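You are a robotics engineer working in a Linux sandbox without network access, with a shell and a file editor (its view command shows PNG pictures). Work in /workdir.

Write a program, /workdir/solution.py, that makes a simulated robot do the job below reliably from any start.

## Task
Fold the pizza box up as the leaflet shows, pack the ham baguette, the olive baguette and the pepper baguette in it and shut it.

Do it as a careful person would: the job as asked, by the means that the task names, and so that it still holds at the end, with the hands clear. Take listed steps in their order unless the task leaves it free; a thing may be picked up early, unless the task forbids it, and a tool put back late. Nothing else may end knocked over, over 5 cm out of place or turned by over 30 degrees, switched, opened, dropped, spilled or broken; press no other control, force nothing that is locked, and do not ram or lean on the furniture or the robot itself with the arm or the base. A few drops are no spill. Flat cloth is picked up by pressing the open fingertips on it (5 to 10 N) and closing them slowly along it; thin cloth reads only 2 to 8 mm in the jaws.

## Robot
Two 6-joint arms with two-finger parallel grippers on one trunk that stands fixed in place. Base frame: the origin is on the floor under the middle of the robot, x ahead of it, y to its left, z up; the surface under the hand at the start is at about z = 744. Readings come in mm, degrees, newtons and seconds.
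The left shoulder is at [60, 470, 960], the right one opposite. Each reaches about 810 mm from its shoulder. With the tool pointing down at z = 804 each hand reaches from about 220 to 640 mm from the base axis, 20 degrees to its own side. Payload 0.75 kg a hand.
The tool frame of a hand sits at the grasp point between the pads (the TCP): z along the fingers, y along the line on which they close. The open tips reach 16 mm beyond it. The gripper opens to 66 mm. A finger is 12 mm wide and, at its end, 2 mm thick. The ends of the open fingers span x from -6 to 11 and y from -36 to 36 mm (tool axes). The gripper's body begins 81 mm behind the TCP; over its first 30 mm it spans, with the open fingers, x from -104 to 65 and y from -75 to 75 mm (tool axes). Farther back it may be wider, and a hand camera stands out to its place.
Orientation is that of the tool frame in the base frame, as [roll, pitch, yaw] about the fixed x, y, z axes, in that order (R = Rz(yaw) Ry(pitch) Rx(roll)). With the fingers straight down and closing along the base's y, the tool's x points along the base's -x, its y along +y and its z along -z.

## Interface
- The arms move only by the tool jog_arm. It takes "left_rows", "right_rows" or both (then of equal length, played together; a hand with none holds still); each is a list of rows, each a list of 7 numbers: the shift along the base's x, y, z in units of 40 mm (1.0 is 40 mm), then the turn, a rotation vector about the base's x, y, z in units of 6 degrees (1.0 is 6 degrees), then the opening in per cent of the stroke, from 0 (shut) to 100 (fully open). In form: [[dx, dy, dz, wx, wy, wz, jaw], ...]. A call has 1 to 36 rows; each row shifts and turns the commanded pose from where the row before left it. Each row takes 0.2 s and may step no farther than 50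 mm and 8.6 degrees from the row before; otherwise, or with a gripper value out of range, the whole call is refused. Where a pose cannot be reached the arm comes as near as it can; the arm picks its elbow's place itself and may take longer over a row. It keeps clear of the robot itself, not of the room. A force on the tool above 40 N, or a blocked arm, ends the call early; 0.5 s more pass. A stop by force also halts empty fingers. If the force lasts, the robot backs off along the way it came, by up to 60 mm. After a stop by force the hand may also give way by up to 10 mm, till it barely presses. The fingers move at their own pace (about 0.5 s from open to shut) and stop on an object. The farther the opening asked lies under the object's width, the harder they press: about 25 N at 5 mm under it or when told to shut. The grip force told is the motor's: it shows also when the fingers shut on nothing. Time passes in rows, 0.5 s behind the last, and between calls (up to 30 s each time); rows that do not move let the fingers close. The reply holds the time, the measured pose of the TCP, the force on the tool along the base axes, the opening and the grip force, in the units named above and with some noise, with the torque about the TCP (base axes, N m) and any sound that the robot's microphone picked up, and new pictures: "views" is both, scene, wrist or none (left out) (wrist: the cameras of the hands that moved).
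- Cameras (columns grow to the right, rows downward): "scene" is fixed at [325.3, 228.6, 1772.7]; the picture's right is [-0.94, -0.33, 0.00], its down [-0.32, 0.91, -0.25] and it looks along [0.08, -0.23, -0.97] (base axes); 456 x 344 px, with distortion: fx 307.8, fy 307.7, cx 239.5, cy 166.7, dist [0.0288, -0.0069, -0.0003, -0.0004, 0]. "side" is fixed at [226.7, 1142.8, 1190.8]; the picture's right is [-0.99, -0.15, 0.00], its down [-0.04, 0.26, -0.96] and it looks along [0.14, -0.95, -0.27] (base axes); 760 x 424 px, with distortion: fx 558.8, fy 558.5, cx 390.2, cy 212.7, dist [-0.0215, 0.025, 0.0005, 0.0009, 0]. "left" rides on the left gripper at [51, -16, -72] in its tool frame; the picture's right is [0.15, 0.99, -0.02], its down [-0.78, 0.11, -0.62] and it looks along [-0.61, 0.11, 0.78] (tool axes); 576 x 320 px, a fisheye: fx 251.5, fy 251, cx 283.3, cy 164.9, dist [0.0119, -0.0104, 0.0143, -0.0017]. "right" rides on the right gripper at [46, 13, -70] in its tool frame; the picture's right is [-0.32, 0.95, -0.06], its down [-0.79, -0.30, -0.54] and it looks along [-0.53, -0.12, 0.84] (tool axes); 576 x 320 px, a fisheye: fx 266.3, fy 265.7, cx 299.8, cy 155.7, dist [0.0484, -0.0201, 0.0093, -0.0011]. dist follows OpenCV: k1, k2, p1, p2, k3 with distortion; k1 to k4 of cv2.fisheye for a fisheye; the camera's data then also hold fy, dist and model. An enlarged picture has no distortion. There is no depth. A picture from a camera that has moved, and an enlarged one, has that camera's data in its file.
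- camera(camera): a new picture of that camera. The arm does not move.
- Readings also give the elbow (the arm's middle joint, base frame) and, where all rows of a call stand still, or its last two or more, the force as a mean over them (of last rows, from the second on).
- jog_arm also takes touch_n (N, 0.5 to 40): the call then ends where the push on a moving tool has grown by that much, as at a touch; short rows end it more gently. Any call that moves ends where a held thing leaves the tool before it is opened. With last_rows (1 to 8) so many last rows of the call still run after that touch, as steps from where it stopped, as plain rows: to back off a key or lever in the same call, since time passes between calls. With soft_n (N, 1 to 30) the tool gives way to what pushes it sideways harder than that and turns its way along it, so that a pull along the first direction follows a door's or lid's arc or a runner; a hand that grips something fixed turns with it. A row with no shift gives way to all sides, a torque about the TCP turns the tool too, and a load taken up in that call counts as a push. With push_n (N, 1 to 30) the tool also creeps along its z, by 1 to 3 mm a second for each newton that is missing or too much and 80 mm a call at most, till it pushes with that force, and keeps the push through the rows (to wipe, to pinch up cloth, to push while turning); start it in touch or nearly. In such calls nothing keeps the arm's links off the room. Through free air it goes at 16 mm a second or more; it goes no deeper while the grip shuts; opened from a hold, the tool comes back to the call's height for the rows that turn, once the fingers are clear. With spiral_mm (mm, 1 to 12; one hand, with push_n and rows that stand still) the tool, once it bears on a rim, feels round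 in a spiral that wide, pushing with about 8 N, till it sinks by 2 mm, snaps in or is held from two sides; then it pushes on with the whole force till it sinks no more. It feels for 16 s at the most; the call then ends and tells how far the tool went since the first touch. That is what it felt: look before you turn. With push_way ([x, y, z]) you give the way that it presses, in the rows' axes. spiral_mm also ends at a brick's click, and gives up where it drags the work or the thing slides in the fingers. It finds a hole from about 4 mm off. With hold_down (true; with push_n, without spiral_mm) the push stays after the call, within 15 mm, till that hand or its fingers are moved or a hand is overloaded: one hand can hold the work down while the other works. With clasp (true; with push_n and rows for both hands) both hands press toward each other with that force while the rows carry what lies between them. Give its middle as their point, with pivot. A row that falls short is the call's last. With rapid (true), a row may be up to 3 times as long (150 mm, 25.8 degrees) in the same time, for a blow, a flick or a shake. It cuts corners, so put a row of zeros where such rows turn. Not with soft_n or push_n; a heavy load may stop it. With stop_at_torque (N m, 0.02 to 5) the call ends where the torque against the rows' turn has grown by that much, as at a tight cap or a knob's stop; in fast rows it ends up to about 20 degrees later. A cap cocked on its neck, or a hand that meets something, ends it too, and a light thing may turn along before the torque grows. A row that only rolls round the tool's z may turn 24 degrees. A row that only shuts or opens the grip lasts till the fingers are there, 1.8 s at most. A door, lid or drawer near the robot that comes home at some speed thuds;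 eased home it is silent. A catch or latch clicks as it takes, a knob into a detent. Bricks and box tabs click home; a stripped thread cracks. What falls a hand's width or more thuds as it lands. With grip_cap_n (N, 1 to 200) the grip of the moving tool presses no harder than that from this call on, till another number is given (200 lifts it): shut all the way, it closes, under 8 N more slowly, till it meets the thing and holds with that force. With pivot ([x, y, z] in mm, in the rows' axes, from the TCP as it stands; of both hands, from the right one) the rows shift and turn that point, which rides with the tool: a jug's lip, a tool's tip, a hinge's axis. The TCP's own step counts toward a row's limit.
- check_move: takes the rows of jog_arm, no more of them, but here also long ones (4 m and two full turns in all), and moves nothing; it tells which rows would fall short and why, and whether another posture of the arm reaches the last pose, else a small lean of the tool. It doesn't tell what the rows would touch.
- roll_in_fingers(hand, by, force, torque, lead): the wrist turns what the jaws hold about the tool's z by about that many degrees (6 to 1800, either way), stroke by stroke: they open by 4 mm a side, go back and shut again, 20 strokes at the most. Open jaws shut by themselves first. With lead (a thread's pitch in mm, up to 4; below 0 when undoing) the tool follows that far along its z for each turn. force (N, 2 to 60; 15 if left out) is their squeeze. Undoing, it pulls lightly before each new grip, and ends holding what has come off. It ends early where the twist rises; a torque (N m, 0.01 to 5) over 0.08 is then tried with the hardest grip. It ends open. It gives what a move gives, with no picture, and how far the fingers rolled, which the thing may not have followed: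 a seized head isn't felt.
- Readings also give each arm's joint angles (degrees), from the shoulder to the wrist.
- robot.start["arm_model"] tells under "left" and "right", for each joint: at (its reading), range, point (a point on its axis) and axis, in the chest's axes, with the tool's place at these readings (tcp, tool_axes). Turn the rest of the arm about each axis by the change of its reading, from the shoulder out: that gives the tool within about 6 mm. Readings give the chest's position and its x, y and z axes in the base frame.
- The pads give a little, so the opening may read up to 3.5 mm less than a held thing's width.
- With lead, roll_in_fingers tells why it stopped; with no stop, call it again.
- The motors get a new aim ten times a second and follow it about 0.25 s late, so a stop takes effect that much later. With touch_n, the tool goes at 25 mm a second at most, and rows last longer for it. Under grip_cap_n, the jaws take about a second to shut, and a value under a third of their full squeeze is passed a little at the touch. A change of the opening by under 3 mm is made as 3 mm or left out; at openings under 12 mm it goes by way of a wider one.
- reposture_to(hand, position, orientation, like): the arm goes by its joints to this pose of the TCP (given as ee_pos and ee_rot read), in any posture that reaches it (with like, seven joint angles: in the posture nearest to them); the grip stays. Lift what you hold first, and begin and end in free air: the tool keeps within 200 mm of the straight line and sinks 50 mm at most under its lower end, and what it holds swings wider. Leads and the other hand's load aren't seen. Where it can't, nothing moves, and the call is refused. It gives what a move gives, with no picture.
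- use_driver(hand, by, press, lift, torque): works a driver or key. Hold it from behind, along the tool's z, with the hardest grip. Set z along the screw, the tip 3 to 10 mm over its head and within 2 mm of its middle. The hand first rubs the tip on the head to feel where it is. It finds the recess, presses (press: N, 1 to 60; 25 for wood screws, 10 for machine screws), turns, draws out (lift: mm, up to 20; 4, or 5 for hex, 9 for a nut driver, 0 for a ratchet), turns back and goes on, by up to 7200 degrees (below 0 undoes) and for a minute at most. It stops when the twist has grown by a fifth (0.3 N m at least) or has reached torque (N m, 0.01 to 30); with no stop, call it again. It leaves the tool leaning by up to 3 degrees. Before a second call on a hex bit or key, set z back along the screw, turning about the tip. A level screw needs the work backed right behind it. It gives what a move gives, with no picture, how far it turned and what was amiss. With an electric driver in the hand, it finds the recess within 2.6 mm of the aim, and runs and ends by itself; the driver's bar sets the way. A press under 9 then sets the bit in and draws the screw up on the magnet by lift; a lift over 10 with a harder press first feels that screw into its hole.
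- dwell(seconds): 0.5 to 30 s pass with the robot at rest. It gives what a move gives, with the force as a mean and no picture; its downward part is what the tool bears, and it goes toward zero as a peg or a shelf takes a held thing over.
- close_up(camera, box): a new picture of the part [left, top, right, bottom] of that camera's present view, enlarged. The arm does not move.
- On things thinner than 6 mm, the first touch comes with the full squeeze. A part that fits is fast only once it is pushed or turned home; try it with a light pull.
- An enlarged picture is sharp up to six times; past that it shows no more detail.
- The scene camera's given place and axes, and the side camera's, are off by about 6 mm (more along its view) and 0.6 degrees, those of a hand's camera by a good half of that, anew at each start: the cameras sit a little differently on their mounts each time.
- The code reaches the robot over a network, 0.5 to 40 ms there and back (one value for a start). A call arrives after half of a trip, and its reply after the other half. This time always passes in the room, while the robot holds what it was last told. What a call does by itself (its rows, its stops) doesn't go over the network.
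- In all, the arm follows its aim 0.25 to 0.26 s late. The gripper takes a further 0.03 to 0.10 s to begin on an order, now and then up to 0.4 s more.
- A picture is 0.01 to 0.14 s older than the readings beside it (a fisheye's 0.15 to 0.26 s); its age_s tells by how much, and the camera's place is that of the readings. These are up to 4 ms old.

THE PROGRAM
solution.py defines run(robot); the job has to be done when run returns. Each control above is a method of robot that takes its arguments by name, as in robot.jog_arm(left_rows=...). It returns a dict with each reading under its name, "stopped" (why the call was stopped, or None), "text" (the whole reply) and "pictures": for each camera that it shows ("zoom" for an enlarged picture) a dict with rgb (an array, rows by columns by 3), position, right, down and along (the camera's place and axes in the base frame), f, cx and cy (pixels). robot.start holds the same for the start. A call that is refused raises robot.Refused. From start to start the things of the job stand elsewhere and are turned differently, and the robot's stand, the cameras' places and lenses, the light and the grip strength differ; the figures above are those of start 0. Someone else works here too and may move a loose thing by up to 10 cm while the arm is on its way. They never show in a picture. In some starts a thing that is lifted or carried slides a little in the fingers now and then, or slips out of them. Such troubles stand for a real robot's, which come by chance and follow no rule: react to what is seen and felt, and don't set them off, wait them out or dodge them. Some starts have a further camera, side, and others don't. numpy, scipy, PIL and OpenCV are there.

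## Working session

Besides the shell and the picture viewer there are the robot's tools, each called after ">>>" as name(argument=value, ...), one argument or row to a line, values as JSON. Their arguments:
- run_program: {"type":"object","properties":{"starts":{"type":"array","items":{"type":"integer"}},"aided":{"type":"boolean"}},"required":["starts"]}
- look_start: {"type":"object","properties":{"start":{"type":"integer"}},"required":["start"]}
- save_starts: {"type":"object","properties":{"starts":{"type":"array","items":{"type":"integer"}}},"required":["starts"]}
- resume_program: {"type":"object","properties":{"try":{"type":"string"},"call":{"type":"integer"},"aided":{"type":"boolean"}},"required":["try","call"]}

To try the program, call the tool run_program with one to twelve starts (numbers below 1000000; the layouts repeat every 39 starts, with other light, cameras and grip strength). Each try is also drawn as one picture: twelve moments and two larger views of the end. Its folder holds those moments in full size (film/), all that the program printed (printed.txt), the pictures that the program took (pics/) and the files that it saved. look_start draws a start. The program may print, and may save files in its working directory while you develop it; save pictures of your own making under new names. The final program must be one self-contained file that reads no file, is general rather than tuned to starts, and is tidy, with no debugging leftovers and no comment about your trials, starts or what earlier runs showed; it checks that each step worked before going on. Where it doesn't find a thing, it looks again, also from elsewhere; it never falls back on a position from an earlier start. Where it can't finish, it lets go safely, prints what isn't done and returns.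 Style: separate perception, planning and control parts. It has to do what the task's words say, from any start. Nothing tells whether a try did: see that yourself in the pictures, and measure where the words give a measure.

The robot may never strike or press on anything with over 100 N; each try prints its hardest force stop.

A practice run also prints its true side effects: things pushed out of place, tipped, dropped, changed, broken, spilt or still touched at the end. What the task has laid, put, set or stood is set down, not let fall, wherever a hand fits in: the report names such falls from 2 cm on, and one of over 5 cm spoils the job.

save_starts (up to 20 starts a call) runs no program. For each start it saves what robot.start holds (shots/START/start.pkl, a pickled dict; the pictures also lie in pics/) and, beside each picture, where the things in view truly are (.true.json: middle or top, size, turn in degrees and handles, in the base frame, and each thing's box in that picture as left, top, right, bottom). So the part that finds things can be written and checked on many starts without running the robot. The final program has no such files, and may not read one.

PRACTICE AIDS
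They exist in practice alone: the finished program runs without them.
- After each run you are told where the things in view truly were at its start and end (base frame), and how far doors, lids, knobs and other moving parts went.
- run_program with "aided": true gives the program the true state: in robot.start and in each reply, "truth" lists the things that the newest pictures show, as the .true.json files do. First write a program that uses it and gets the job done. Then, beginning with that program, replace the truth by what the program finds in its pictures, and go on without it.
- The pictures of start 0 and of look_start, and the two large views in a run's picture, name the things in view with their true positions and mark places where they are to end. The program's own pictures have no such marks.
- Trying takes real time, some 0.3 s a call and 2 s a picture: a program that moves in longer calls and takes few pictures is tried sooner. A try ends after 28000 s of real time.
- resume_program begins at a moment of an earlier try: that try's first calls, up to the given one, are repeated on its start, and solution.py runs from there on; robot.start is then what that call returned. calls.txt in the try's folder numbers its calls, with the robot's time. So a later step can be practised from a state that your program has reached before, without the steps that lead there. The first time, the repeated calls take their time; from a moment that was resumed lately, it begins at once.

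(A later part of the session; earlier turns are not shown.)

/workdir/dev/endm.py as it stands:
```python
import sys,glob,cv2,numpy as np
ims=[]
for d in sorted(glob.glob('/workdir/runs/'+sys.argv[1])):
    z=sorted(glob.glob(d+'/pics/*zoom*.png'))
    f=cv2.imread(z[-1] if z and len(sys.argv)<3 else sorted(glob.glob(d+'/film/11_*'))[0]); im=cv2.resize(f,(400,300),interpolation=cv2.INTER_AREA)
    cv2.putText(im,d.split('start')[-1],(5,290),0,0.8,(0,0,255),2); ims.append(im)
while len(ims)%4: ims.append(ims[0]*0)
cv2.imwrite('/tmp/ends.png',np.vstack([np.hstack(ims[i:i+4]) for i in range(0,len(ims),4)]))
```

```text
truly, at the start (base frame, mm): pizza box middle [344.0, -141.0, 734.0], turned 115.0 degrees; ham baguette middle [538.0, 272.0, 746.0], turned -157.0 degrees; pizza box inside top [343.0, -141.0, 735.0], turned 115.0 degrees; olive baguette middle [598.0, 202.0, 746.0], turned 46.0 degrees; pepper baguette middle [463.0, 323.0, 746.0], turned -145.0 degrees; pizza box right side middle [295.0, -36.0, 734.0], turned to 0.0 degrees (shut 90.0, open 0.0); pizza box right front ear middle [406.0, 16.0, 734.0], turned to -0.0 degrees (shut 90.0, open 0.0); pizza box front wall middle [454.0, -89.0, 734.0], turned to -0.0 degrees (shut 90.0, open 0.0); pizza box wall top middle [478.0, -78.0, 734.0], turned to -0.0 degrees (shut 90.0, open 0.0); pizza box inner wall middle [503.0, -67.0, 734.0], turned to 0.0 degrees (shut 90.0, open 0.0); pizza box right back ear middle [186.0, -87.0, 734.0], turned to 0.0 degrees (shut 90.0, open 0.0); baking tray middle [534.0, 260.0, 738.0], turned 41.0 degrees; pizza box back wall middle [235.0, -192.0, 734.0], turned to -0.0 degrees (shut 90.0, open 0.0); pizza box left side middle [393.0, -245.0, 734.0], turned to 0.0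 degrees (shut 90.0, open 0.0); pizza box left front ear middle [504.0, -193.0, 734.0], turned to -0.0 degrees (shut 90.0, open 0.0); pizza box left back ear middle [284.0, -296.0, 734.0], turned to 0.0 degrees (shut 90.0, open 0.0)
truly, at the end (base frame, mm): pizza box middle [335.0, -7.0, 734.0], turned 175.0 degrees; ham baguette middle [328.0, -71.0, 745.0], turned 176.0 degrees; pizza box inside top [334.0, -9.0, 735.0], turned 175.0 degrees; olive baguette middle [334.0, -16.0, 745.0], turned -5.0 degrees; pepper baguette middle [343.0, 44.0, 745.0], turned 175.0 degrees; baking tray middle [534.0, 261.0, 738.0], turned 41.0 degrees; leaflet middle [677.0, -247.0, 865.0], turned -124.0 degrees; pizza box left back ear middle [391.0, -105.0, 758.0], turned to 89.5 degrees (shut 90.0, open 0.0); pizza box wall top middle [342.0, 86.0, 783.0], turned to 79.5 degrees (shut 90.0, open 0.0); pizza box back wall middle [326.0, -104.0, 758.0], turned to 88.7 degrees (shut 90.0, open 0.0); pizza box front wall middle [343.0, 90.0, 758.0], turned to 89.5 degrees (shut 90.0, open 0.0); pizza box left front ear middle [405.0, 81.0, 758.0], turned to 89.6 degrees (shut 90.0, open 0.0); pizza box inner wall middle [342.0, 83.0, 760.0], turned to 99.5 degrees (shut 90.0, open 0.0); pizza box lid flap middle [342.0, 79.0, 764.0], turned to 89.0 degrees (shut 90.0, open 0.0); pizza box right front ear middle [280.0, 91.0, 758.0], turned to 89.6 degrees (shut 90.0, open 0.0); pizza box right back ear middle [262.0, -95.0, 758.0], turned to 89.5 degrees (shut 90.0, open 0.0)
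truly, parts that move: pizza box right side turns from 90 (shut) to 0 (open) degrees: 0 at the start, 0 to 155.9 on the way, 89.1 at the end; pizza box right front ear turns from 90 (shut) to 0 (open) degrees: -0 at the start, -62.4 to 132.2 on the way, 89.6 at the end; pizza box front wall turns from 90 (shut) to 0 (open) degrees: -0 at the start, -0 to 90.8 on the way, 89.5 at the end; pizza box wall top turns from 90 (shut) to 0 (open) degrees: -0 at the start, -0 to 98.2 on the way, 79.5 at the end; pizza box inner wall turns from 90 (shut) to 0 (open) degrees: 0 at the start, 0 to 109.7 on the way, 99.5 at the end; pizza box right back ear turns from 90 (shut) to 0 (open) degrees: 0 at the start, -62.4 to 139.8 on the way, 89.5 at the end; pizza box back wall turns from 90 (shut) to 0 (open) degrees: -0 at the start, -1.5 to 90.5 on the way, 88.7 at the end; pizza box left side turns from 90 (shut) to 0 (open) degrees: 0 at the start, 0 to 145.6 on the way, 89.1 at the end
The box is folded, packed and shut.

start 319: the program ran to its end; ended at 1096 s after 637 calls; force stops 0; side effects: none; picture: runs/075_start319/film.png
truly, at the start (base frame, mm): pizza box middle [405.0, -79.0, 739.0], turned -159.0 degrees; ham baguette middle [367.0, 295.0, 751.0], turned -17.0 degrees; pizza box inside top [406.0, -81.0, 740.0], turned -159.0 degrees; olive baguette middle [362.0, 402.0, 751.0], turned -167.0 degrees; pepper baguette middle [387.0, 209.0, 751.0], turned 8.0 degrees; baking tray middle [371.0, 303.0, 743.0], turned -173.0 degrees; pizza box inner wall middle [343.0, 84.0, 739.0], turned to 0.0 degrees (shut 90.0, open 0.0); pizza box right front ear middle [254.0, -6.0, 739.0], turned to -0.0 degrees (shut 90.0, open 0.0);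 pizza box right side middle [297.0, -120.0, 739.0], turned to 0.0 degrees (shut 90.0, open 0.0); pizza box left front ear middle [470.0, 76.0, 739.0], turned to -0.0 degrees (shut 90.0, open 0.0); pizza box front wall middle [362.0, 34.0, 739.0], turned to -0.0 degrees (shut 90.0, open 0.0); pizza box wall top middle [353.0, 59.0, 739.0], turned to -0.0 degrees (shut 90.0, open 0.0); pizza box right back ear middle [340.0, -233.0, 739.0], turned to 0.0 degrees (shut 90.0, open 0.0); pizza box back wall middle [448.0, -192.0, 739.0], turned to -0.0 degrees (shut 90.0, open 0.0); pizza box left side middle [513.0, -38.0, 739.0], turned to 0.0 degrees (shut 90.0, open 0.0); pizza box left back ear middle [556.0, -151.0, 739.0], turned to 0.0 degrees (shut 90.0, open 0.0)
truly, at the end (base frame, mm): pizza box middle [377.0, 28.0, 739.0], turned -171.0 degrees; ham baguette middle [388.0, -37.0, 750.0], turned 10.0 degrees; pizza box inside top [377.0, 26.0, 740.0], turned -171.0 degrees; olive baguette middle [381.0, 19.0, 750.0], turned -170.0 degrees; pepper baguette middle [368.0, 79.0, 750.0], turned 9.0 degrees; baking tray middle [371.0, 303.0, 743.0], turned -173.0 degrees; pizza box wall top middle [363.0, 120.0, 787.0], turned to 80.4 degrees (shut 90.0, open 0.0); pizza box left front ear middle [424.0, 130.0, 763.0], turned to 89.6 degrees (shut 90.0, open 0.0); pizza box front wall middle [362.0, 123.0, 763.0], turned to 89.5 degrees (shut 90.0, open 0.0); pizza box inner wall middle [363.0, 116.0, 764.0], turned to 98.7 degrees (shut 90.0, open 0.0); pizza box lid flap middle [364.0, 112.0, 764.0], turned to 86.2 degrees (shut 90.0, open 0.0); pizza box right front ear middle [301.0, 110.0, 763.0], turned to 89.6 degrees (shut 90.0, open 0.0); pizza box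 back wall middle [392.0, -69.0, 763.0], turned to 87.5 degrees (shut 90.0, open 0.0); pizza box right back ear middle [327.0, -75.0, 763.0], turned to 89.4 degrees (shut 90.0, open 0.0); pizza box left back ear middle [455.0, -55.0, 763.0], turned to 89.6 degrees (shut 90.0, open 0.0); pizza box left side middle [468.0, 42.0, 763.0], turned to 89.4 degrees (shut 90.0, open 0.0)
truly, parts that move: pizza box inner wall turns from 90 (shut) to 0 (open) degrees: 0 at the start, 0 to 109.3 on the way, 98.7 at the end; pizza box right front ear turns from 90 (shut) to 0 (open) degrees: -0 at the start, -46.8 to 137.2 on the way, 89.6 at the end; pizza box right side turns from 90 (shut) to 0 (open) degrees: 0 at the start, 0 to 151.3 on the way, 89.4 at the end; pizza box left front ear turns from 90 (shut) to 0 (open) degrees: -0 at the start, -70.5 to 137.9 on the way, 89.6 at the end; pizza box front wall turns from 90 (shut) to 0 (open) degrees: -0 at the start, -0 to 90.6 on the way, 89.5 at the end; pizza box wall top turns from 90 (shut) to 0 (open) degrees: -0 at the start, -0 to 97.8 on the way, 80.4 at the end; pizza box right back ear turns from 90 (shut) to 0 (open) degrees: 0 at the start, -46.8 to 146.3 on the way, 89.4 at the end; pizza box back wall turns from 90 (shut) to 0 (open) degrees: -0 at the start, -0.6 to 90.5 on the way, 87.5 at the end
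The box is folded, packed and shut.

start 320: the program ran to its end; ended at 1068 s after 637 calls; force stops 0; side effects: none; picture: runs/075_start320/film.png
truly, at the start (base frame, mm): pizza box middle [413.0, -226.0, 732.0], turned 179.0 degrees; ham baguette middle [494.0, 108.0, 744.0], turned -140.0 degrees; pizza box inside top [413.0, -227.0, 734.0], turned 179.0 degrees; olive baguette middle [472.0, 183.0, 744.0], turned -137.0 degrees; pepper baguette middle [430.0, 235.0, 744.0], turned 41.0 degrees; pizza box front wall middle [414.0, -105.0, 732.0], turned to -0.0 degrees (shut 90.0, open 0.0); pizza box wall top middle [415.0, -78.0, 732.0], turned to -0.0 degrees (shut 90.0, open 0.0); pizza box inner wall middle [415.0, -51.0, 732.0], turned to 0.0 degrees (shut 90.0, open 0.0); pizza box right front ear middle [299.0, -102.0, 732.0], turned to -0.0 degrees (shut 90.0, open 0.0); pizza box right side middle [297.0, -224.0, 732.0], turned to 0.0 degrees (shut 90.0, open 0.0); pizza box left front ear middle [530.0, -105.0, 732.0], turned to -0.0 degrees (shut 90.0, open 0.0); pizza box left side middle [529.0, -227.0, 732.0], turned to 0.0 degrees (shut 90.0, open 0.0); baking tray middle [468.0, 172.0, 736.0], turned -157.0 degrees; pizza box back wall middle [412.0, -346.0, 732.0], turned to -0.0 degrees (shut 90.0, open 0.0); pizza box right back ear middle [296.0, -345.0, 732.0], turned to 0.0 degrees (shut 90.0, open 0.0); pizza box left back ear middle [527.0, -347.0, 732.0], turned to 0.0 degrees (shut 90.0, open 0.0)
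truly, at the end (base frame, mm): pizza box middle [339.0, -94.0, 732.0], turned 178.0 degrees; ham baguette middle [345.0, -160.0, 743.0], turned 179.0 degrees; pizza box inside top [339.0, -96.0, 734.0], turned 178.0 degrees; olive baguette middle [342.0, -114.0, 743.0], turned 179.0 degrees; pepper baguette middle [343.0, -45.0, 743.0], turned -2.0 degrees; pizza box left back ear middle [401.0, -190.0, 757.0], turned to 89.6 degrees (shut 90.0, open 0.0); pizza box back wall middle [337.0, -192.0, 756.0], turned to 87.5 degrees (shut 90.0, open 0.0); baking tray middle [468.0, 172.0, 736.0], turned -157.0 degrees; pizza box right back ear middle [272.0, -186.0, 757.0], turned to 89.7 degrees (shut 90.0, open 0.0); leaflet middle [721.0, -332.0, 863.0], turned -104.0 degrees; pizza box lid middle [339.0, -101.0, 779.0], turned to 93.2 degrees (shut 90.0, open 0.0); pizza box left lid wing middle [425.0, -101.0, 760.0], turned to 94.4 degrees (shut 90.0, open 0.0); pizza box left side middle [431.0, -97.0, 756.0], turned to 89.3 degrees (shut 90.0, open 0.0); pizza box right lid wing middle [254.0, -96.0, 760.0], turned to 94.3 degrees (shut 90.0, open 0.0); pizza box right side middle [248.0, -92.0, 756.0], turned to 89.3 degrees (shut 90.0, open 0.0)
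truly, parts that move: pizza box front wall turns from 90 (shut) to 0 (open) degrees: -0 at the start, -0 to 90.6 on the way, 89.5 at the end; pizza box wall top turns from 90 (shut) to 0 (open) degrees: -0 at the start, -0 to 98.6 on the way, 79.8 at the end; pizza box inner wall turns from 90 (shut) to 0 (open) degrees: 0 at the start, 0 to 109.2 on the way, 99.2 at the end; pizza box right front ear turns from 90 (shut) to 0 (open) degrees: -0 at the start, -14.5 to 139 on the way, 89.6 at the end; pizza box right side turns from 90 (shut) to 0 (open) degrees: 0 at the start, 0 to 142.9 on the way, 89.3 at the end; pizza box left front ear turns from 90 (shut) to 0 (open) degrees: -0 at the start, -69.2 to 128.7 on the way, 89.6 at the end; pizza box left side turns from 90 (shut) to 0 (open) degrees: 0 at the start, 0 to 158.1 on the way, 89.3 at the end; pizza box back wall turns from 90 (shut) to 0 (open) degrees: -0 at the start, -0.7 to 90.5 on the way, 87.5 at the end
The box is folded, packed and shut.

start 321: the program ran to its end; ended at 1041 s after 613 calls; force stops 0; side effects: none; picture: runs/075_start321/film.png
truly, at the start (base frame, mm): pizza box middle [479.0, -118.0, 738.0], turned -168.0 degrees; ham baguette middle [563.0, 248.0, 751.0], turned -93.0 degrees; pizza box inside top [479.0, -120.0, 740.0], turned -168.0 degrees; olive baguette middle [406.0, 277.0, 751.0], turned 68.0 degrees; pepper baguette middle [483.0, 271.0, 751.0], turned 66.0 degrees; baking tray middle [472.0, 272.0, 742.0], turned 70.0 degrees; pizza box right side middle [365.0, -143.0, 738.0], turned to 0.0 degrees (shut 90.0, open 0.0); pizza box right front ear middle [340.0, -23.0, 738.0], turned to -0.0 degrees (shut 90.0, open 0.0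); pizza box front wall middle [453.0, 0.0, 738.0], turned to -0.0 degrees (shut 90.0, open 0.0); pizza box wall top middle [448.0, 27.0, 738.0], turned to -0.0 degrees (shut 90.0, open 0.0); pizza box right back ear middle [391.0, -260.0, 738.0], turned to 0.0 degrees (shut 90.0, open 0.0); pizza box inner wall middle [442.0, 53.0, 738.0], turned to 0.0 degrees (shut 90.0, open 0.0); pizza box back wall middle [504.0, -236.0, 738.0], turned to -0.0 degrees (shut 90.0, open 0.0); pizza box left side middle [592.0, -94.0, 738.0], turned to 0.0 degrees (shut 90.0, open 0.0); pizza box left front ear middle [566.0, 26.0, 738.0], turned to -0.0 degrees (shut 90.0, open 0.0); pizza box right lid wing middle [425.0, -375.0, 738.0], turned to 0.0 degrees (shut 90.0, open 0.0)
truly, at the end (base frame, mm): pizza box middle [374.0, 22.0, 738.0], turned -173.0 degrees; ham baguette middle [382.0, -41.0, 750.0], turned -173.0 degrees; pizza box inside top [375.0, 20.0, 740.0], turned -173.0 degrees; olive baguette middle [374.0, 5.0, 750.0], turned 5.0 degrees; pepper baguette middle [371.0, 72.0, 750.0], turned 6.0 degrees; baking tray middle [472.0, 272.0, 742.0], turned 70.0 degrees; pizza box wall top middle [363.0, 115.0, 787.0], turned to 81.6 degrees (shut 90.0, open 0.0); pizza box left front ear middle [426.0, 122.0, 763.0], turned to 89.6 degrees (shut 90.0, open 0.0); pizza box front wall middle [363.0, 118.0, 762.0], turned to 89.5 degrees (shut 90.0, open 0.0); pizza box inner wall middle [364.0, 111.0, 764.0], turned to 97.4 degrees (shut 90.0, open 0.0); pizza box lid flap middle [364.0, 107.0, 763.0], turned to 86.2 degrees (shut 90.0, open 0.0); pizza box right front ear middle [301.0, 107.0, 763.0], turned to 89.6 degrees (shut 90.0, open 0.0); pizza box back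 wall middle [386.0, -75.0, 762.0], turned to 87.4 degrees (shut 90.0, open 0.0); pizza box right back ear middle [321.0, -78.0, 763.0], turned to 89.4 degrees (shut 90.0, open 0.0); pizza box left back ear middle [449.0, -63.0, 763.0], turned to 89.6 degrees (shut 90.0, open 0.0)
truly, parts that move: pizza box right side turns from 90 (shut) to 0 (open) degrees: 0 at the start, 0 to 147.1 on the way, 89.4 at the end; pizza box right front ear turns from 90 (shut) to 0 (open) degrees: -0 at the start, -29.7 to 131.2 on the way, 89.6 at the end; pizza box front wall turns from 90 (shut) to 0 (open) degrees: -0 at the start, -0 to 90.6 on the way, 89.5 at the end; pizza box wall top turns from 90 (shut) to 0 (open) degrees: -0 at the start, -0 to 97.8 on the way, 81.6 at the end; pizza box right back ear turns from 90 (shut) to 0 (open) degrees: 0 at the start, -29.6 to 141.5 on the way, 89.4 at the end; pizza box inner wall turns from 90 (shut) to 0 (open) degrees: 0 at the start, -0.1 to 109.1 on the way, 97.4 at the end; pizza box back wall turns from 90 (shut) to 0 (open) degrees: -0 at the start, -0.4 to 90.5 on the way, 87.4 at the end; pizza box left side turns from 90 (shut) to 0 (open) degrees: 0 at the start, 0 to 152.1 on the way, 89.4 at the end
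Trouble in packing the ham baguette: stopped in row 10 (left hand): the held thing left the tool; the commanded pose is now the measured one
The box is folded, packed and shut.

start 322: the program ran to its end; ended at 1014 s after 601 calls; force stops 0; side effects: none; picture: runs/075_start322/film.png
truly, at the start (base frame, mm): pizza box middle [315.0, -209.0, 745.0], turned 171.0 degrees; ham baguette middle [318.0, 188.0, 758.0], turned 86.0 degrees; pizza box inside top [315.0, -211.0, 746.0], turned 171.0 degrees; olive baguette middle [404.0, 149.0, 758.0], turned 69.0 degrees; pepper baguette middle [474.0, 121.0, 758.0], turned -90.0 degrees; pizza box left side middle [429.0, -227.0, 745.0], turned to 0.0 degrees (shut 90.0, open 0.0); pizza box front wall middle [335.0, -90.0, 745.0], turned to -0.0 degrees (shut 90.0, open 0.0); pizza box left front ear middle [449.0, -107.0, 745.0], turned to -0.0 degrees (shut 90.0, open 0.0); pizza box wall top middle [339.0, -63.0, 745.0], turned to -0.0 degrees (shut 90.0, open 0.0); pizza box back wall middle [296.0, -328.0, 745.0], turned to -0.0 degrees (shut 90.0, open 0.0); pizza box left back ear middle [410.0, -346.0, 745.0], turned to 0.0 degrees (shut 90.0, open 0.0); pizza box inner wall middle [344.0, -36.0, 745.0], turned to 0.0 degrees (shut 90.0, open 0.0); pizza box right side middle [201.0, -190.0, 745.0], turned to 0.0 degrees (shut 90.0, open 0.0); leaflet middle [627.0, -237.0, 876.0], turned -95.0 degrees; pizza box right front ear middle [221.0, -69.0, 745.0], turned to -0.0 degrees (shut 90.0, open 0.0); baking tray middle [390.0, 152.0, 749.0], turned 70.0 degrees
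truly, at the end (base frame, mm): pizza box middle [295.0, -57.0, 745.0], turned 179.0 degrees; ham baguette middle [295.0, -122.0, 756.0], turned -1.0 degrees; pizza box inside top [295.0, -59.0, 746.0], turned 179.0 degrees; olive baguette middle [296.0, -65.0, 756.0], turned 0.0 degrees; pepper baguette middle [293.0, -2.0, 756.0], turned -2.0 degrees; leaflet middle [629.0, -237.0, 876.0], turned -94.0 degrees; pizza box left back ear middle [358.0, -151.0, 769.0], turned to 89.5 degrees (shut 90.0, open 0.0); baking tray middle [390.0, 152.0, 749.0], turned 70.0 degrees; pizza box back wall middle [293.0, -154.0, 769.0], turned to 88.5 degrees (shut 90.0, open 0.0); pizza box left lid wing middle [380.0, -61.0, 773.0], turned to 96.1 degrees (shut 90.0, open 0.0); pizza box lid middle [295.0, -63.0, 791.0], turned to 92.4 degrees (shut 90.0, open 0.0); pizza box left side middle [386.0, -58.0, 769.0], turned to 89.3 degrees (shut 90.0, open 0.0); pizza box wall top middle [296.0, 37.0, 793.0], turned to 81.1 degrees (shut 90.0, open 0.0); pizza box left front ear middle [358.0, 36.0, 769.0], turned to 89.6 degrees (shut 90.0, open 0.0)
truly, parts that move: pizza box left side turns from 90 (shut) to 0 (open) degrees: 0 at the start, 0 to 147.4 on the way, 89.3 at the end; pizza box front wall turns from 90 (shut) to 0 (open) degrees: -0 at the start, -0 to 90.6 on the way, 89.5 at the end; pizza box left front ear turns from 90 (shut) to 0 (open) degrees: -0 at the start, -30.5 to 142.2 on the way, 89.6 at the end; pizza box wall top turns from 90 (shut) to 0 (open) degrees: -0 at the start, -0 to 98.5 on the way, 81.1 at the end; pizza box back wall turns from 90 (shut) to 0 (open) degrees: -0 at the start, -0.6 to 90.5 on the way, 88.5 at the end; pizza box left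 back ear turns from 90 (shut) to 0 (open) degrees: 0 at the start, -30.4 to 150.1 on the way, 89.5 at the end; pizza box inner wall turns from 90 (shut) to 0 (open) degrees: 0 at the start, 0 to 109.3 on the way, 98 at the end; pizza box right side turns from 90 (shut) to 0 (open) degrees: 0 at the start, 0 to 157.9 on the way, 89.3 at the end
The box is folded, packed and shut.

start 323: the program ran to its end; ended at 1017 s after 606 calls; force stops 0; side effects: none; picture: runs/075_start323/film.png
truly, at the start (base frame, mm): pizza box middle [307.0, -14.0, 750.0], turned -166.0 degrees; ham baguette middle [378.0, 262.0, 763.0], turned -106.0 degrees; pizza box inside top [308.0, -16.0, 752.0], turned -166.0 degrees; olive baguette middle [493.0, 229.0, 763.0], turned 67.0 degrees; pepper baguette middle [299.0, 293.0, 763.0], turned 80.0 degrees; pizza box left side middle [420.0, 15.0, 750.0], turned to 0.0 degrees (shut 90.0, open 0.0); pizza box back wall middle [337.0, -131.0, 750.0], turned to -0.0 degrees (shut 90.0, open 0.0); baking tray middle [397.0, 267.0, 755.0], turned -107.0 degrees; pizza box left back ear middle [449.0, -102.0, 750.0], turned to 0.0 degrees (shut 90.0, open 0.0); pizza box front wall middle [278.0, 103.0, 750.0], turned to -0.0 degrees (shut 90.0, open 0.0); pizza box right side middle [195.0, -43.0, 750.0], turned to 0.0 degrees (shut 90.0, open 0.0); pizza box left front ear middle [389.0, 133.0, 750.0], turned to -0.0 degrees (shut 90.0, open 0.0); pizza box right back ear middle [225.0, -159.0, 750.0], turned to 0.0 degrees (shut 90.0, open 0.0); pizza box wall top middle [271.0, 129.0, 750.0], turned to -0.0 degrees (shut 90.0, open 0.0); pizza box inner wall middle [264.0, 156.0, 750.0], turned to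 0.0 degrees (shut 90.0, open 0.0); pizza box lid middle [366.0, -243.0, 750.0], turned to 0.0 degrees (shut 90.0, open 0.0)
truly, at the end (base frame, mm): pizza box middle [326.0, 11.0, 750.0], turned -169.0 degrees; ham baguette middle [341.0, -55.0, 762.0], turned -171.0 degrees; pizza box inside top [327.0, 10.0, 752.0], turned -169.0 degrees; olive baguette middle [328.0, 3.0, 762.0], turned 11.0 degrees; pepper baguette middle [318.0, 63.0, 762.0], turned 12.0 degrees; baking tray middle [396.0, 267.0, 755.0], turned -107.0 degrees; pizza box left front ear middle [370.0, 115.0, 775.0], turned to 89.6 degrees (shut 90.0, open 0.0); pizza box wall top middle [308.0, 103.0, 799.0], turned to 81.2 degrees (shut 90.0, open 0.0); pizza box front wall middle [308.0, 106.0, 774.0], turned to 89.5 degrees (shut 90.0, open 0.0); pizza box inner wall middle [309.0, 99.0, 776.0], turned to 97.9 degrees (shut 90.0, open 0.0); pizza box back wall middle [345.0, -84.0, 774.0], turned to 88.1 degrees (shut 90.0, open 0.0); pizza box lid flap middle [310.0, 95.0, 777.0], turned to 87.5 degrees (shut 90.0, open 0.0); pizza box left back ear middle [408.0, -68.0, 775.0], turned to 89.4 degrees (shut 90.0, open 0.0); pizza box right back ear middle [281.0, -93.0, 775.0], turned to 89.5 degrees (shut 90.0, open 0.0); pizza box right front ear middle [247.0, 91.0, 775.0], turned to 89.6 degrees (shut 90.0, open 0.0); leaflet middle [674.0, -86.0, 881.0], turned -73.0 degrees
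truly, parts that move: pizza box left side turns from 90 (shut) to 0 (open) degrees: 0 at the start, 0 to 146.8 on the way, 89.2 at the end; pizza box back wall turns from 90 (shut) to 0 (open) degrees: -0 at the start, -0.5 to 90.5 on the way, 88.1 at the end; pizza box left back ear turns from 90 (shut) to 0 (open) degrees: 0 at the start, -27.9 to 137.5 on the way, 89.4 at the end; pizza box front wall turns from 90 (shut) to 0 (open) degrees: -0 at the start, -0 to 90.6 on the way, 89.5 at the end; pizza box right side turns from 90 (shut) to 0 (open) degrees: 0 at the start, 0 to 146.9 on the way, 89.2 at the end; pizza box left front ear turns from 90 (shut) to 0 (open) degrees: -0 at the start, -27.9 to 138.7 on the way, 89.6 at the end; pizza box right back ear turns from 90 (shut) to 0 (open) degrees: 0 at the start, -28.8 to 152.5 on the way, 89.5 at the end; pizza box wall top turns from 90 (shut) to 0 (open) degrees: -0 at the start, -0 to 97.9 on the way, 81.2 at the end
The box is folded, packed and shut.
```

```bash
cd /workdir && python3 dev/endm.py '075*' f && ls /tmp/ends.png
```

```text
/tmp/ends.png
```

View /tmp/ends.png

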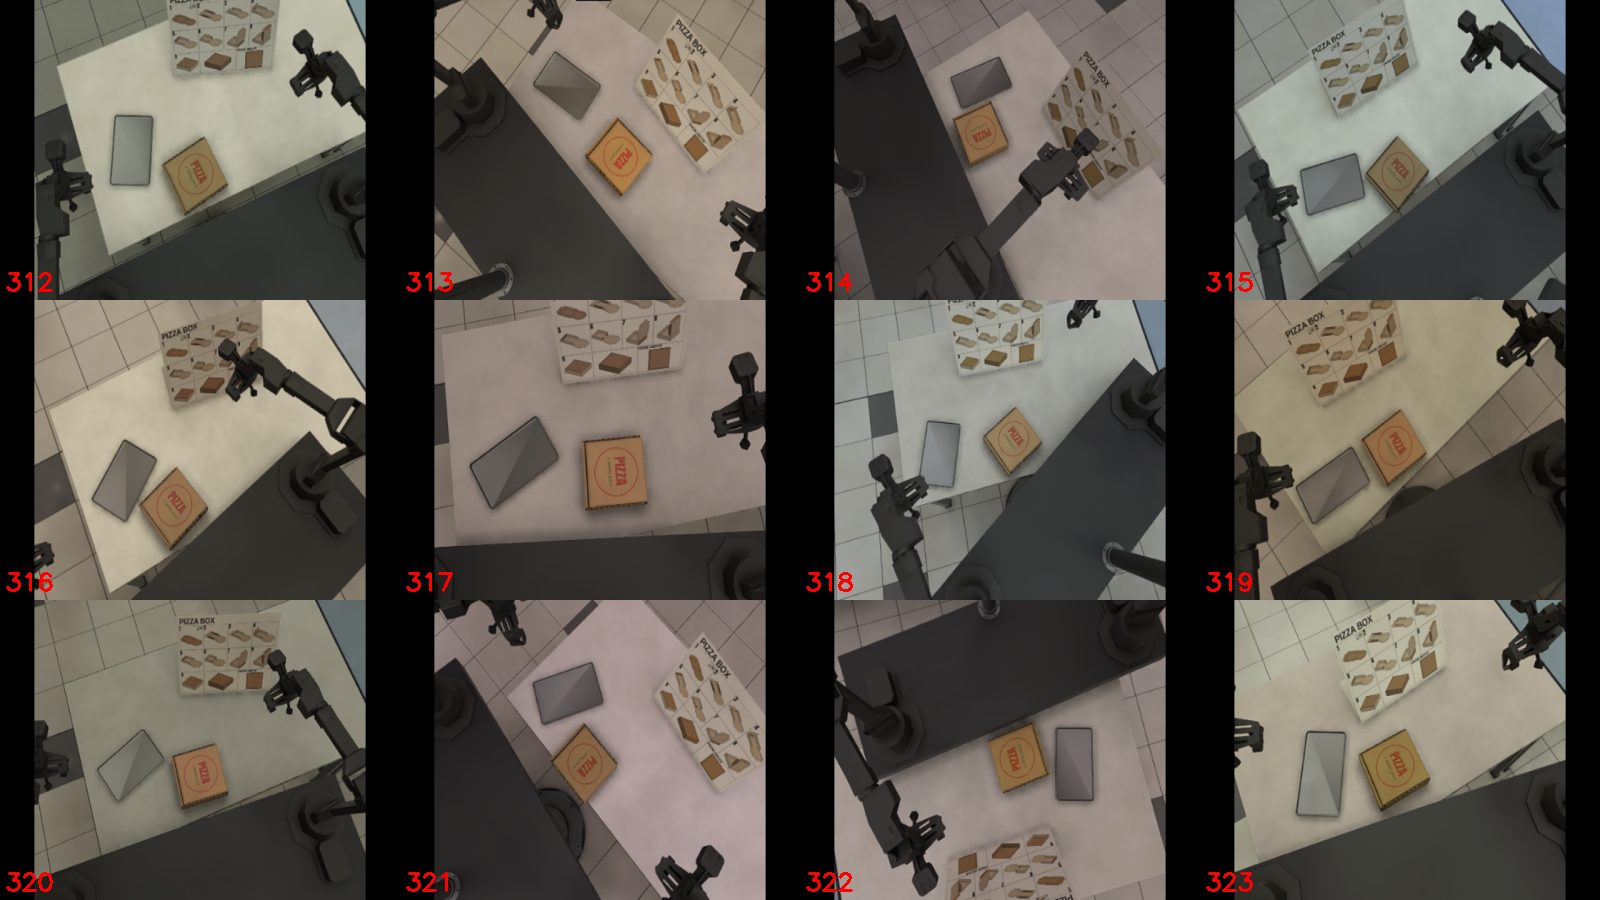

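>>> run_program(
  starts=[324,325,326,327,328,329,330,331,332,333,334,335],
)

```text
start 324: the program ran to its end; ended at 1024 s after 587 calls; force stops 0; side effects: none; picture: runs/076_start324/film.png
truly, at the start (base frame, mm): pizza box middle [404.0, -52.0, 733.0], turned -177.0 degrees; ham baguette middle [377.0, 336.0, 745.0], turned 61.0 degrees; pizza box inside top [404.0, -53.0, 734.0], turned -177.0 degrees; olive baguette middle [536.0, 302.0, 745.0], turned -81.0 degrees; pepper baguette middle [449.0, 300.0, 745.0], turned -126.0 degrees; pizza box right side middle [289.0, -58.0, 733.0], turned to 0.0 degrees (shut 90.0, open 0.0); pizza box front wall middle [397.0, 69.0, 733.0], turned to -0.0 degrees (shut 90.0, open 0.0); pizza box right front ear middle [281.0, 64.0, 733.0], turned to -0.0 degrees (shut 90.0, open 0.0); baking tray middle [466.0, 314.0, 737.0], turned 85.0 degrees; pizza box wall top middle [395.0, 96.0, 733.0], turned to -0.0 degrees (shut 90.0, open 0.0); pizza box inner wall middle [394.0, 123.0, 733.0], turned to 0.0 degrees (shut 90.0, open 0.0); pizza box back wall middle [411.0, -172.0, 733.0], turned to -0.0 degrees (shut 90.0, open 0.0); pizza box right back ear middle [296.0, -178.0, 733.0], turned to 0.0 degrees (shut 90.0, open 0.0); pizza box left side middle [519.0, -45.0, 733.0], turned to 0.0 degrees (shut 90.0, open 0.0); pizza box left front ear middle [512.0, 78.0, 733.0], turned to -0.0 degrees (shut 90.0, open 0.0); pizza box left back ear middle [526.0, -165.0, 733.0], turned to 0.0 degrees (shut 90.0, open 0.0)
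truly, at the end (base frame, mm): pizza box middle [329.0, -40.0, 733.0], turned -163.0 degrees; ham baguette middle [347.0, -102.0, 743.0], turned 18.0 degrees; pizza box inside top [329.0, -41.0, 734.0], turned -163.0 degrees; olive baguette middle [328.0, -46.0, 743.0], turned -163.0 degrees; pepper baguette middle [308.0, 10.0, 743.0], turned -162.0 degrees; baking tray middle [461.0, 315.0, 737.0], turned 85.0 degrees; pizza box back wall middle [358.0, -133.0, 757.0], turned to 87.5 degrees (shut 90.0, open 0.0); pizza box right back ear middle [295.0, -148.0, 757.0], turned to 89.7 degrees (shut 90.0, open 0.0); pizza box left back ear middle [418.0, -109.0, 757.0], turned to 89.5 degrees (shut 90.0, open 0.0); pizza box left front ear middle [360.0, 68.0, 757.0], turned to 89.6 degrees (shut 90.0, open 0.0); pizza box wall top middle [301.0, 50.0, 781.0], turned to 79.9 degrees (shut 90.0, open 0.0); pizza box lid middle [331.0, -46.0, 780.0], turned to 93.2 degrees (shut 90.0, open 0.0)
truly, parts that move: pizza box right side turns from 90 (shut) to 0 (open) degrees: 0 at the start, 0 to 146.6 on the way, 89.3 at the end; pizza box front wall turns from 90 (shut) to 0 (open) degrees: -0 at the start, -0 to 90.6 on the way, 89.5 at the end; pizza box right front ear turns from 90 (shut) to 0 (open) degrees: -0 at the start, -27.9 to 130.4 on the way, 89.6 at the end; pizza box wall top turns from 90 (shut) to 0 (open) degrees: -0 at the start, -0 to 98.2 on the way, 79.9 at the end; pizza box inner wall turns from 90 (shut) to 0 (open) degrees: 0 at the start, 0 to 109.6 on the way, 99.1 at the end; pizza box back wall turns from 90 (shut) to 0 (open) degrees: -0 at the start, -0.6 to 90.6 on the way, 87.5 at the end; pizza box right back ear turns from 90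 (shut) to 0 (open) degrees: 0 at the start, -27.9 to 159.4 on the way, 89.7 at the end; pizza box left side turns from 90 (shut) to 0 (open) degrees: 0 at the start, 0 to 152.2 on the way, 89.3 at the end
The box is folded, packed and shut.

start 325: the program ran to its end; ended at 1127 s after 649 calls; force stops 0; side effects: none; picture: runs/076_start325/film.png
truly, at the start (base frame, mm): pizza box middle [309.0, -226.0, 738.0], turned 163.0 degrees; ham baguette middle [443.0, 90.0, 750.0], turned -146.0 degrees; pizza box inside top [309.0, -228.0, 740.0], turned 163.0 degrees; olive baguette middle [356.0, 125.0, 750.0], turned -99.0 degrees; pepper baguette middle [518.0, 42.0, 750.0], turned -139.0 degrees; pizza box left side middle [420.0, -259.0, 738.0], turned to 0.0 degrees (shut 90.0, open 0.0); pizza box front wall middle [344.0, -110.0, 738.0], turned to -0.0 degrees (shut 90.0, open 0.0); pizza box left front ear middle [455.0, -142.0, 738.0], turned to -0.0 degrees (shut 90.0, open 0.0); pizza box wall top middle [352.0, -84.0, 738.0], turned to -0.0 degrees (shut 90.0, open 0.0); pizza box inner wall middle [360.0, -58.0, 738.0], turned to 0.0 degrees (shut 90.0, open 0.0); pizza box back wall middle [275.0, -342.0, 738.0], turned to -0.0 degrees (shut 90.0, open 0.0); pizza box right side middle [199.0, -193.0, 738.0], turned to 0.0 degrees (shut 90.0, open 0.0); pizza box left back ear middle [386.0, -374.0, 738.0], turned to 0.0 degrees (shut 90.0, open 0.0); pizza box right front ear middle [234.0, -76.0, 738.0], turned to -0.0 degrees (shut 90.0, open 0.0); pizza box right back ear middle [164.0, -308.0, 738.0], turned to 0.0 degrees (shut 90.0, open 0.0); leaflet middle [660.0, -289.0, 869.0], turned -90.0 degrees
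truly, at the end (base frame, mm): pizza box middle [326.0, -117.0, 738.0], turned 174.0 degrees; ham baguette middle [325.0, -183.0, 749.0], turned 175.0 degrees; pizza box inside top [326.0, -119.0, 740.0], turned 174.0 degrees; olive baguette middle [330.0, -130.0, 749.0], turned 173.0 degrees; pepper baguette middle [329.0, -61.0, 749.0], turned -4.0 degrees; pizza box left back ear middle [380.0, -217.0, 762.0], turned to 89.6 degrees (shut 90.0, open 0.0); leaflet middle [660.0, -289.0, 869.0], turned -90.0 degrees; pizza box back wall middle [315.0, -214.0, 762.0], turned to 89.6 degrees (shut 90.0, open 0.0); pizza box left lid wing middle [410.0, -129.0, 765.0], turned to 95.5 degrees (shut 90.0, open 0.0); pizza box lid middle [325.0, -123.0, 784.0], turned to 91.7 degrees (shut 90.0, open 0.0); pizza box left side middle [417.0, -128.0, 762.0], turned to 89.5 degrees (shut 90.0, open 0.0); baking tray middle [453.0, 98.0, 742.0], turned -117.0 degrees; pizza box right lid wing middle [241.0, -110.0, 765.0], turned to 94.5 degrees (shut 90.0, open 0.0); pizza box right side middle [235.0, -107.0, 762.0], turned to 89.3 degrees (shut 90.0, open 0.0)
truly, parts that move: pizza box left side turns from 90 (shut) to 0 (open) degrees: 0 at the start, 0 to 154.5 on the way, 89.5 at the end; pizza box front wall turns from 90 (shut) to 0 (open) degrees: -0 at the start, -0 to 90.6 on the way, 89.5 at the end; pizza box left front ear turns from 90 (shut) to 0 (open) degrees: -0 at the start, -56.8 to 117.7 on the way, 89.6 at the end; pizza box wall top turns from 90 (shut) to 0 (open) degrees: -0 at the start, -0 to 98.7 on the way, 80.5 at the end; pizza box inner wall turns from 90 (shut) to 0 (open) degrees: 0 at the start, 0 to 109.1 on the way, 98.5 at the end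; pizza box back wall turns from 90 (shut) to 0 (open) degrees: -0 at the start, -0.3 to 90.5 on the way, 89.6 at the end; pizza box right side turns from 90 (shut) to 0 (open) degrees: 0 at the start, 0 to 148.7 on the way, 89.3 at the end; pizza box left back ear turns from 90 (shut) to 0 (open) degrees: 0 at the start, -56.7 to 146.6 on the way, 89.6 at the end
The box is folded, packed and shut.

start 326: the program ran to its end; ended at 927 s after 538 calls; force stops 0; side effects: none; picture: runs/076_start326/film.png
truly, at the start (base frame, mm): pizza box middle [325.0, -130.0, 749.0], turned 173.0 degrees; ham baguette middle [492.0, 144.0, 762.0], turned -120.0 degrees; pizza box inside top [325.0, -132.0, 751.0], turned 173.0 degrees; olive baguette middle [394.0, 172.0, 762.0], turned 87.0 degrees; pepper baguette middle [325.0, 167.0, 762.0], turned -83.0 degrees; baking tray middle [397.0, 164.0, 753.0], turned -96.0 degrees; pizza box right side middle [210.0, -116.0, 749.0], turned to 0.0 degrees (shut 90.0, open 0.0); pizza box front wall middle [339.0, -10.0, 749.0], turned to -0.0 degrees (shut 90.0, open 0.0); pizza box right front ear middle [225.0, 6.0, 749.0], turned to -0.0 degrees (shut 90.0, open 0.0); pizza box wall top middle [343.0, 17.0, 749.0], turned to -0.0 degrees (shut 90.0, open 0.0); pizza box inner wall middle [346.0, 44.0, 749.0], turned to 0.0 degrees (shut 90.0, open 0.0); pizza box back wall middle [310.0, -250.0, 749.0], turned to -0.0 degrees (shut 90.0, open 0.0); pizza box left side middle [440.0, -144.0, 749.0], turned to 0.0 degrees (shut 90.0, open 0.0); pizza box right back ear middle [196.0, -235.0, 749.0], turned to 0.0 degrees (shut 90.0, open 0.0); pizza box left front ear middle [454.0, -22.0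, 749.0], turned to -0.0 degrees (shut 90.0, open 0.0); pizza box left back ear middle [425.0, -263.0, 749.0], turned to 0.0 degrees (shut 90.0, open 0.0)
truly, at the end (base frame, mm): pizza box middle [309.0, -30.0, 749.0], turned 175.0 degrees; ham baguette middle [301.0, -96.0, 761.0], turned 174.0 degrees; pizza box inside top [309.0, -32.0, 751.0], turned 175.0 degrees; olive baguette middle [300.0, -41.0, 761.0], turned 174.0 degrees; pepper baguette middle [300.0, 20.0, 761.0], turned -6.0 degrees; leaflet middle [667.0, -271.0, 880.0], turned -78.0 degrees; baking tray middle [398.0, 164.0, 753.0], turned -96.0 degrees; pizza box left back ear middle [364.0, -129.0, 773.0], turned to 89.6 degrees (shut 90.0, open 0.0); pizza box back wall middle [300.0, -126.0, 773.0], turned to 89.9 degrees (shut 90.0, open 0.0); pizza box wall top middle [318.0, 63.0, 798.0], turned to 80.7 degrees (shut 90.0, open 0.0); pizza box right back ear middle [235.0, -117.0, 773.0], turned to 89.6 degrees (shut 90.0, open 0.0); pizza box left front ear middle [380.0, 57.0, 773.0], turned to 89.6 degrees (shut 90.0, open 0.0); pizza box front wall middle [318.0, 66.0, 773.0], turned to 89.5 degrees (shut 90.0, open 0.0); pizza box inner wall middle [317.0, 59.0, 775.0], turned to 98.3 degrees (shut 90.0, open 0.0); pizza box lid flap middle [317.0, 56.0, 773.0], turned to 88.8 degrees (shut 90.0, open 0.0); pizza box left lid wing middle [393.0, -41.0, 776.0], turned to 95.4 degrees (shut 90.0, open 0.0)
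truly, parts that move: pizza box right side turns from 90 (shut) to 0 (open) degrees: 0 at the start, 0 to 143.9 on the way, 89.3 at the end; pizza box front wall turns from 90 (shut) to 0 (open) degrees: -0 at the start, -0 to 90.6 on the way, 89.5 at the end; pizza box right front ear turns from 90 (shut) to 0 (open) degrees: -0 at the start, -21.6 to 141.8 on the way, 89.6 at the end; pizza box wall top turns from 90 (shut) to 0 (open) degrees: -0 at the start, -0 to 98.7 on the way, 80.7 at the end; pizza box inner wall turns from 90 (shut) to 0 (open) degrees: 0 at the start, 0 to 109.3 on the way, 98.3 at the end; pizza box back wall turns from 90 (shut) to 0 (open) degrees: -0 at the start, -0.7 to 90.5 on the way, 89.9 at the end; pizza box left side turns from 90 (shut) to 0 (open) degrees: 0 at the start, 0 to 153.9 on the way, 90 at the end; pizza box right back ear turns from 90 (shut) to 0 (open) degrees: 0 at the start, -21.6 to 151.2 on the way, 89.6 at the end
The box is folded, packed and shut.

start 327: the program ran to its end; ended at 971 s after 565 calls; force stops 0; side effects: none; picture: runs/076_start327/film.png
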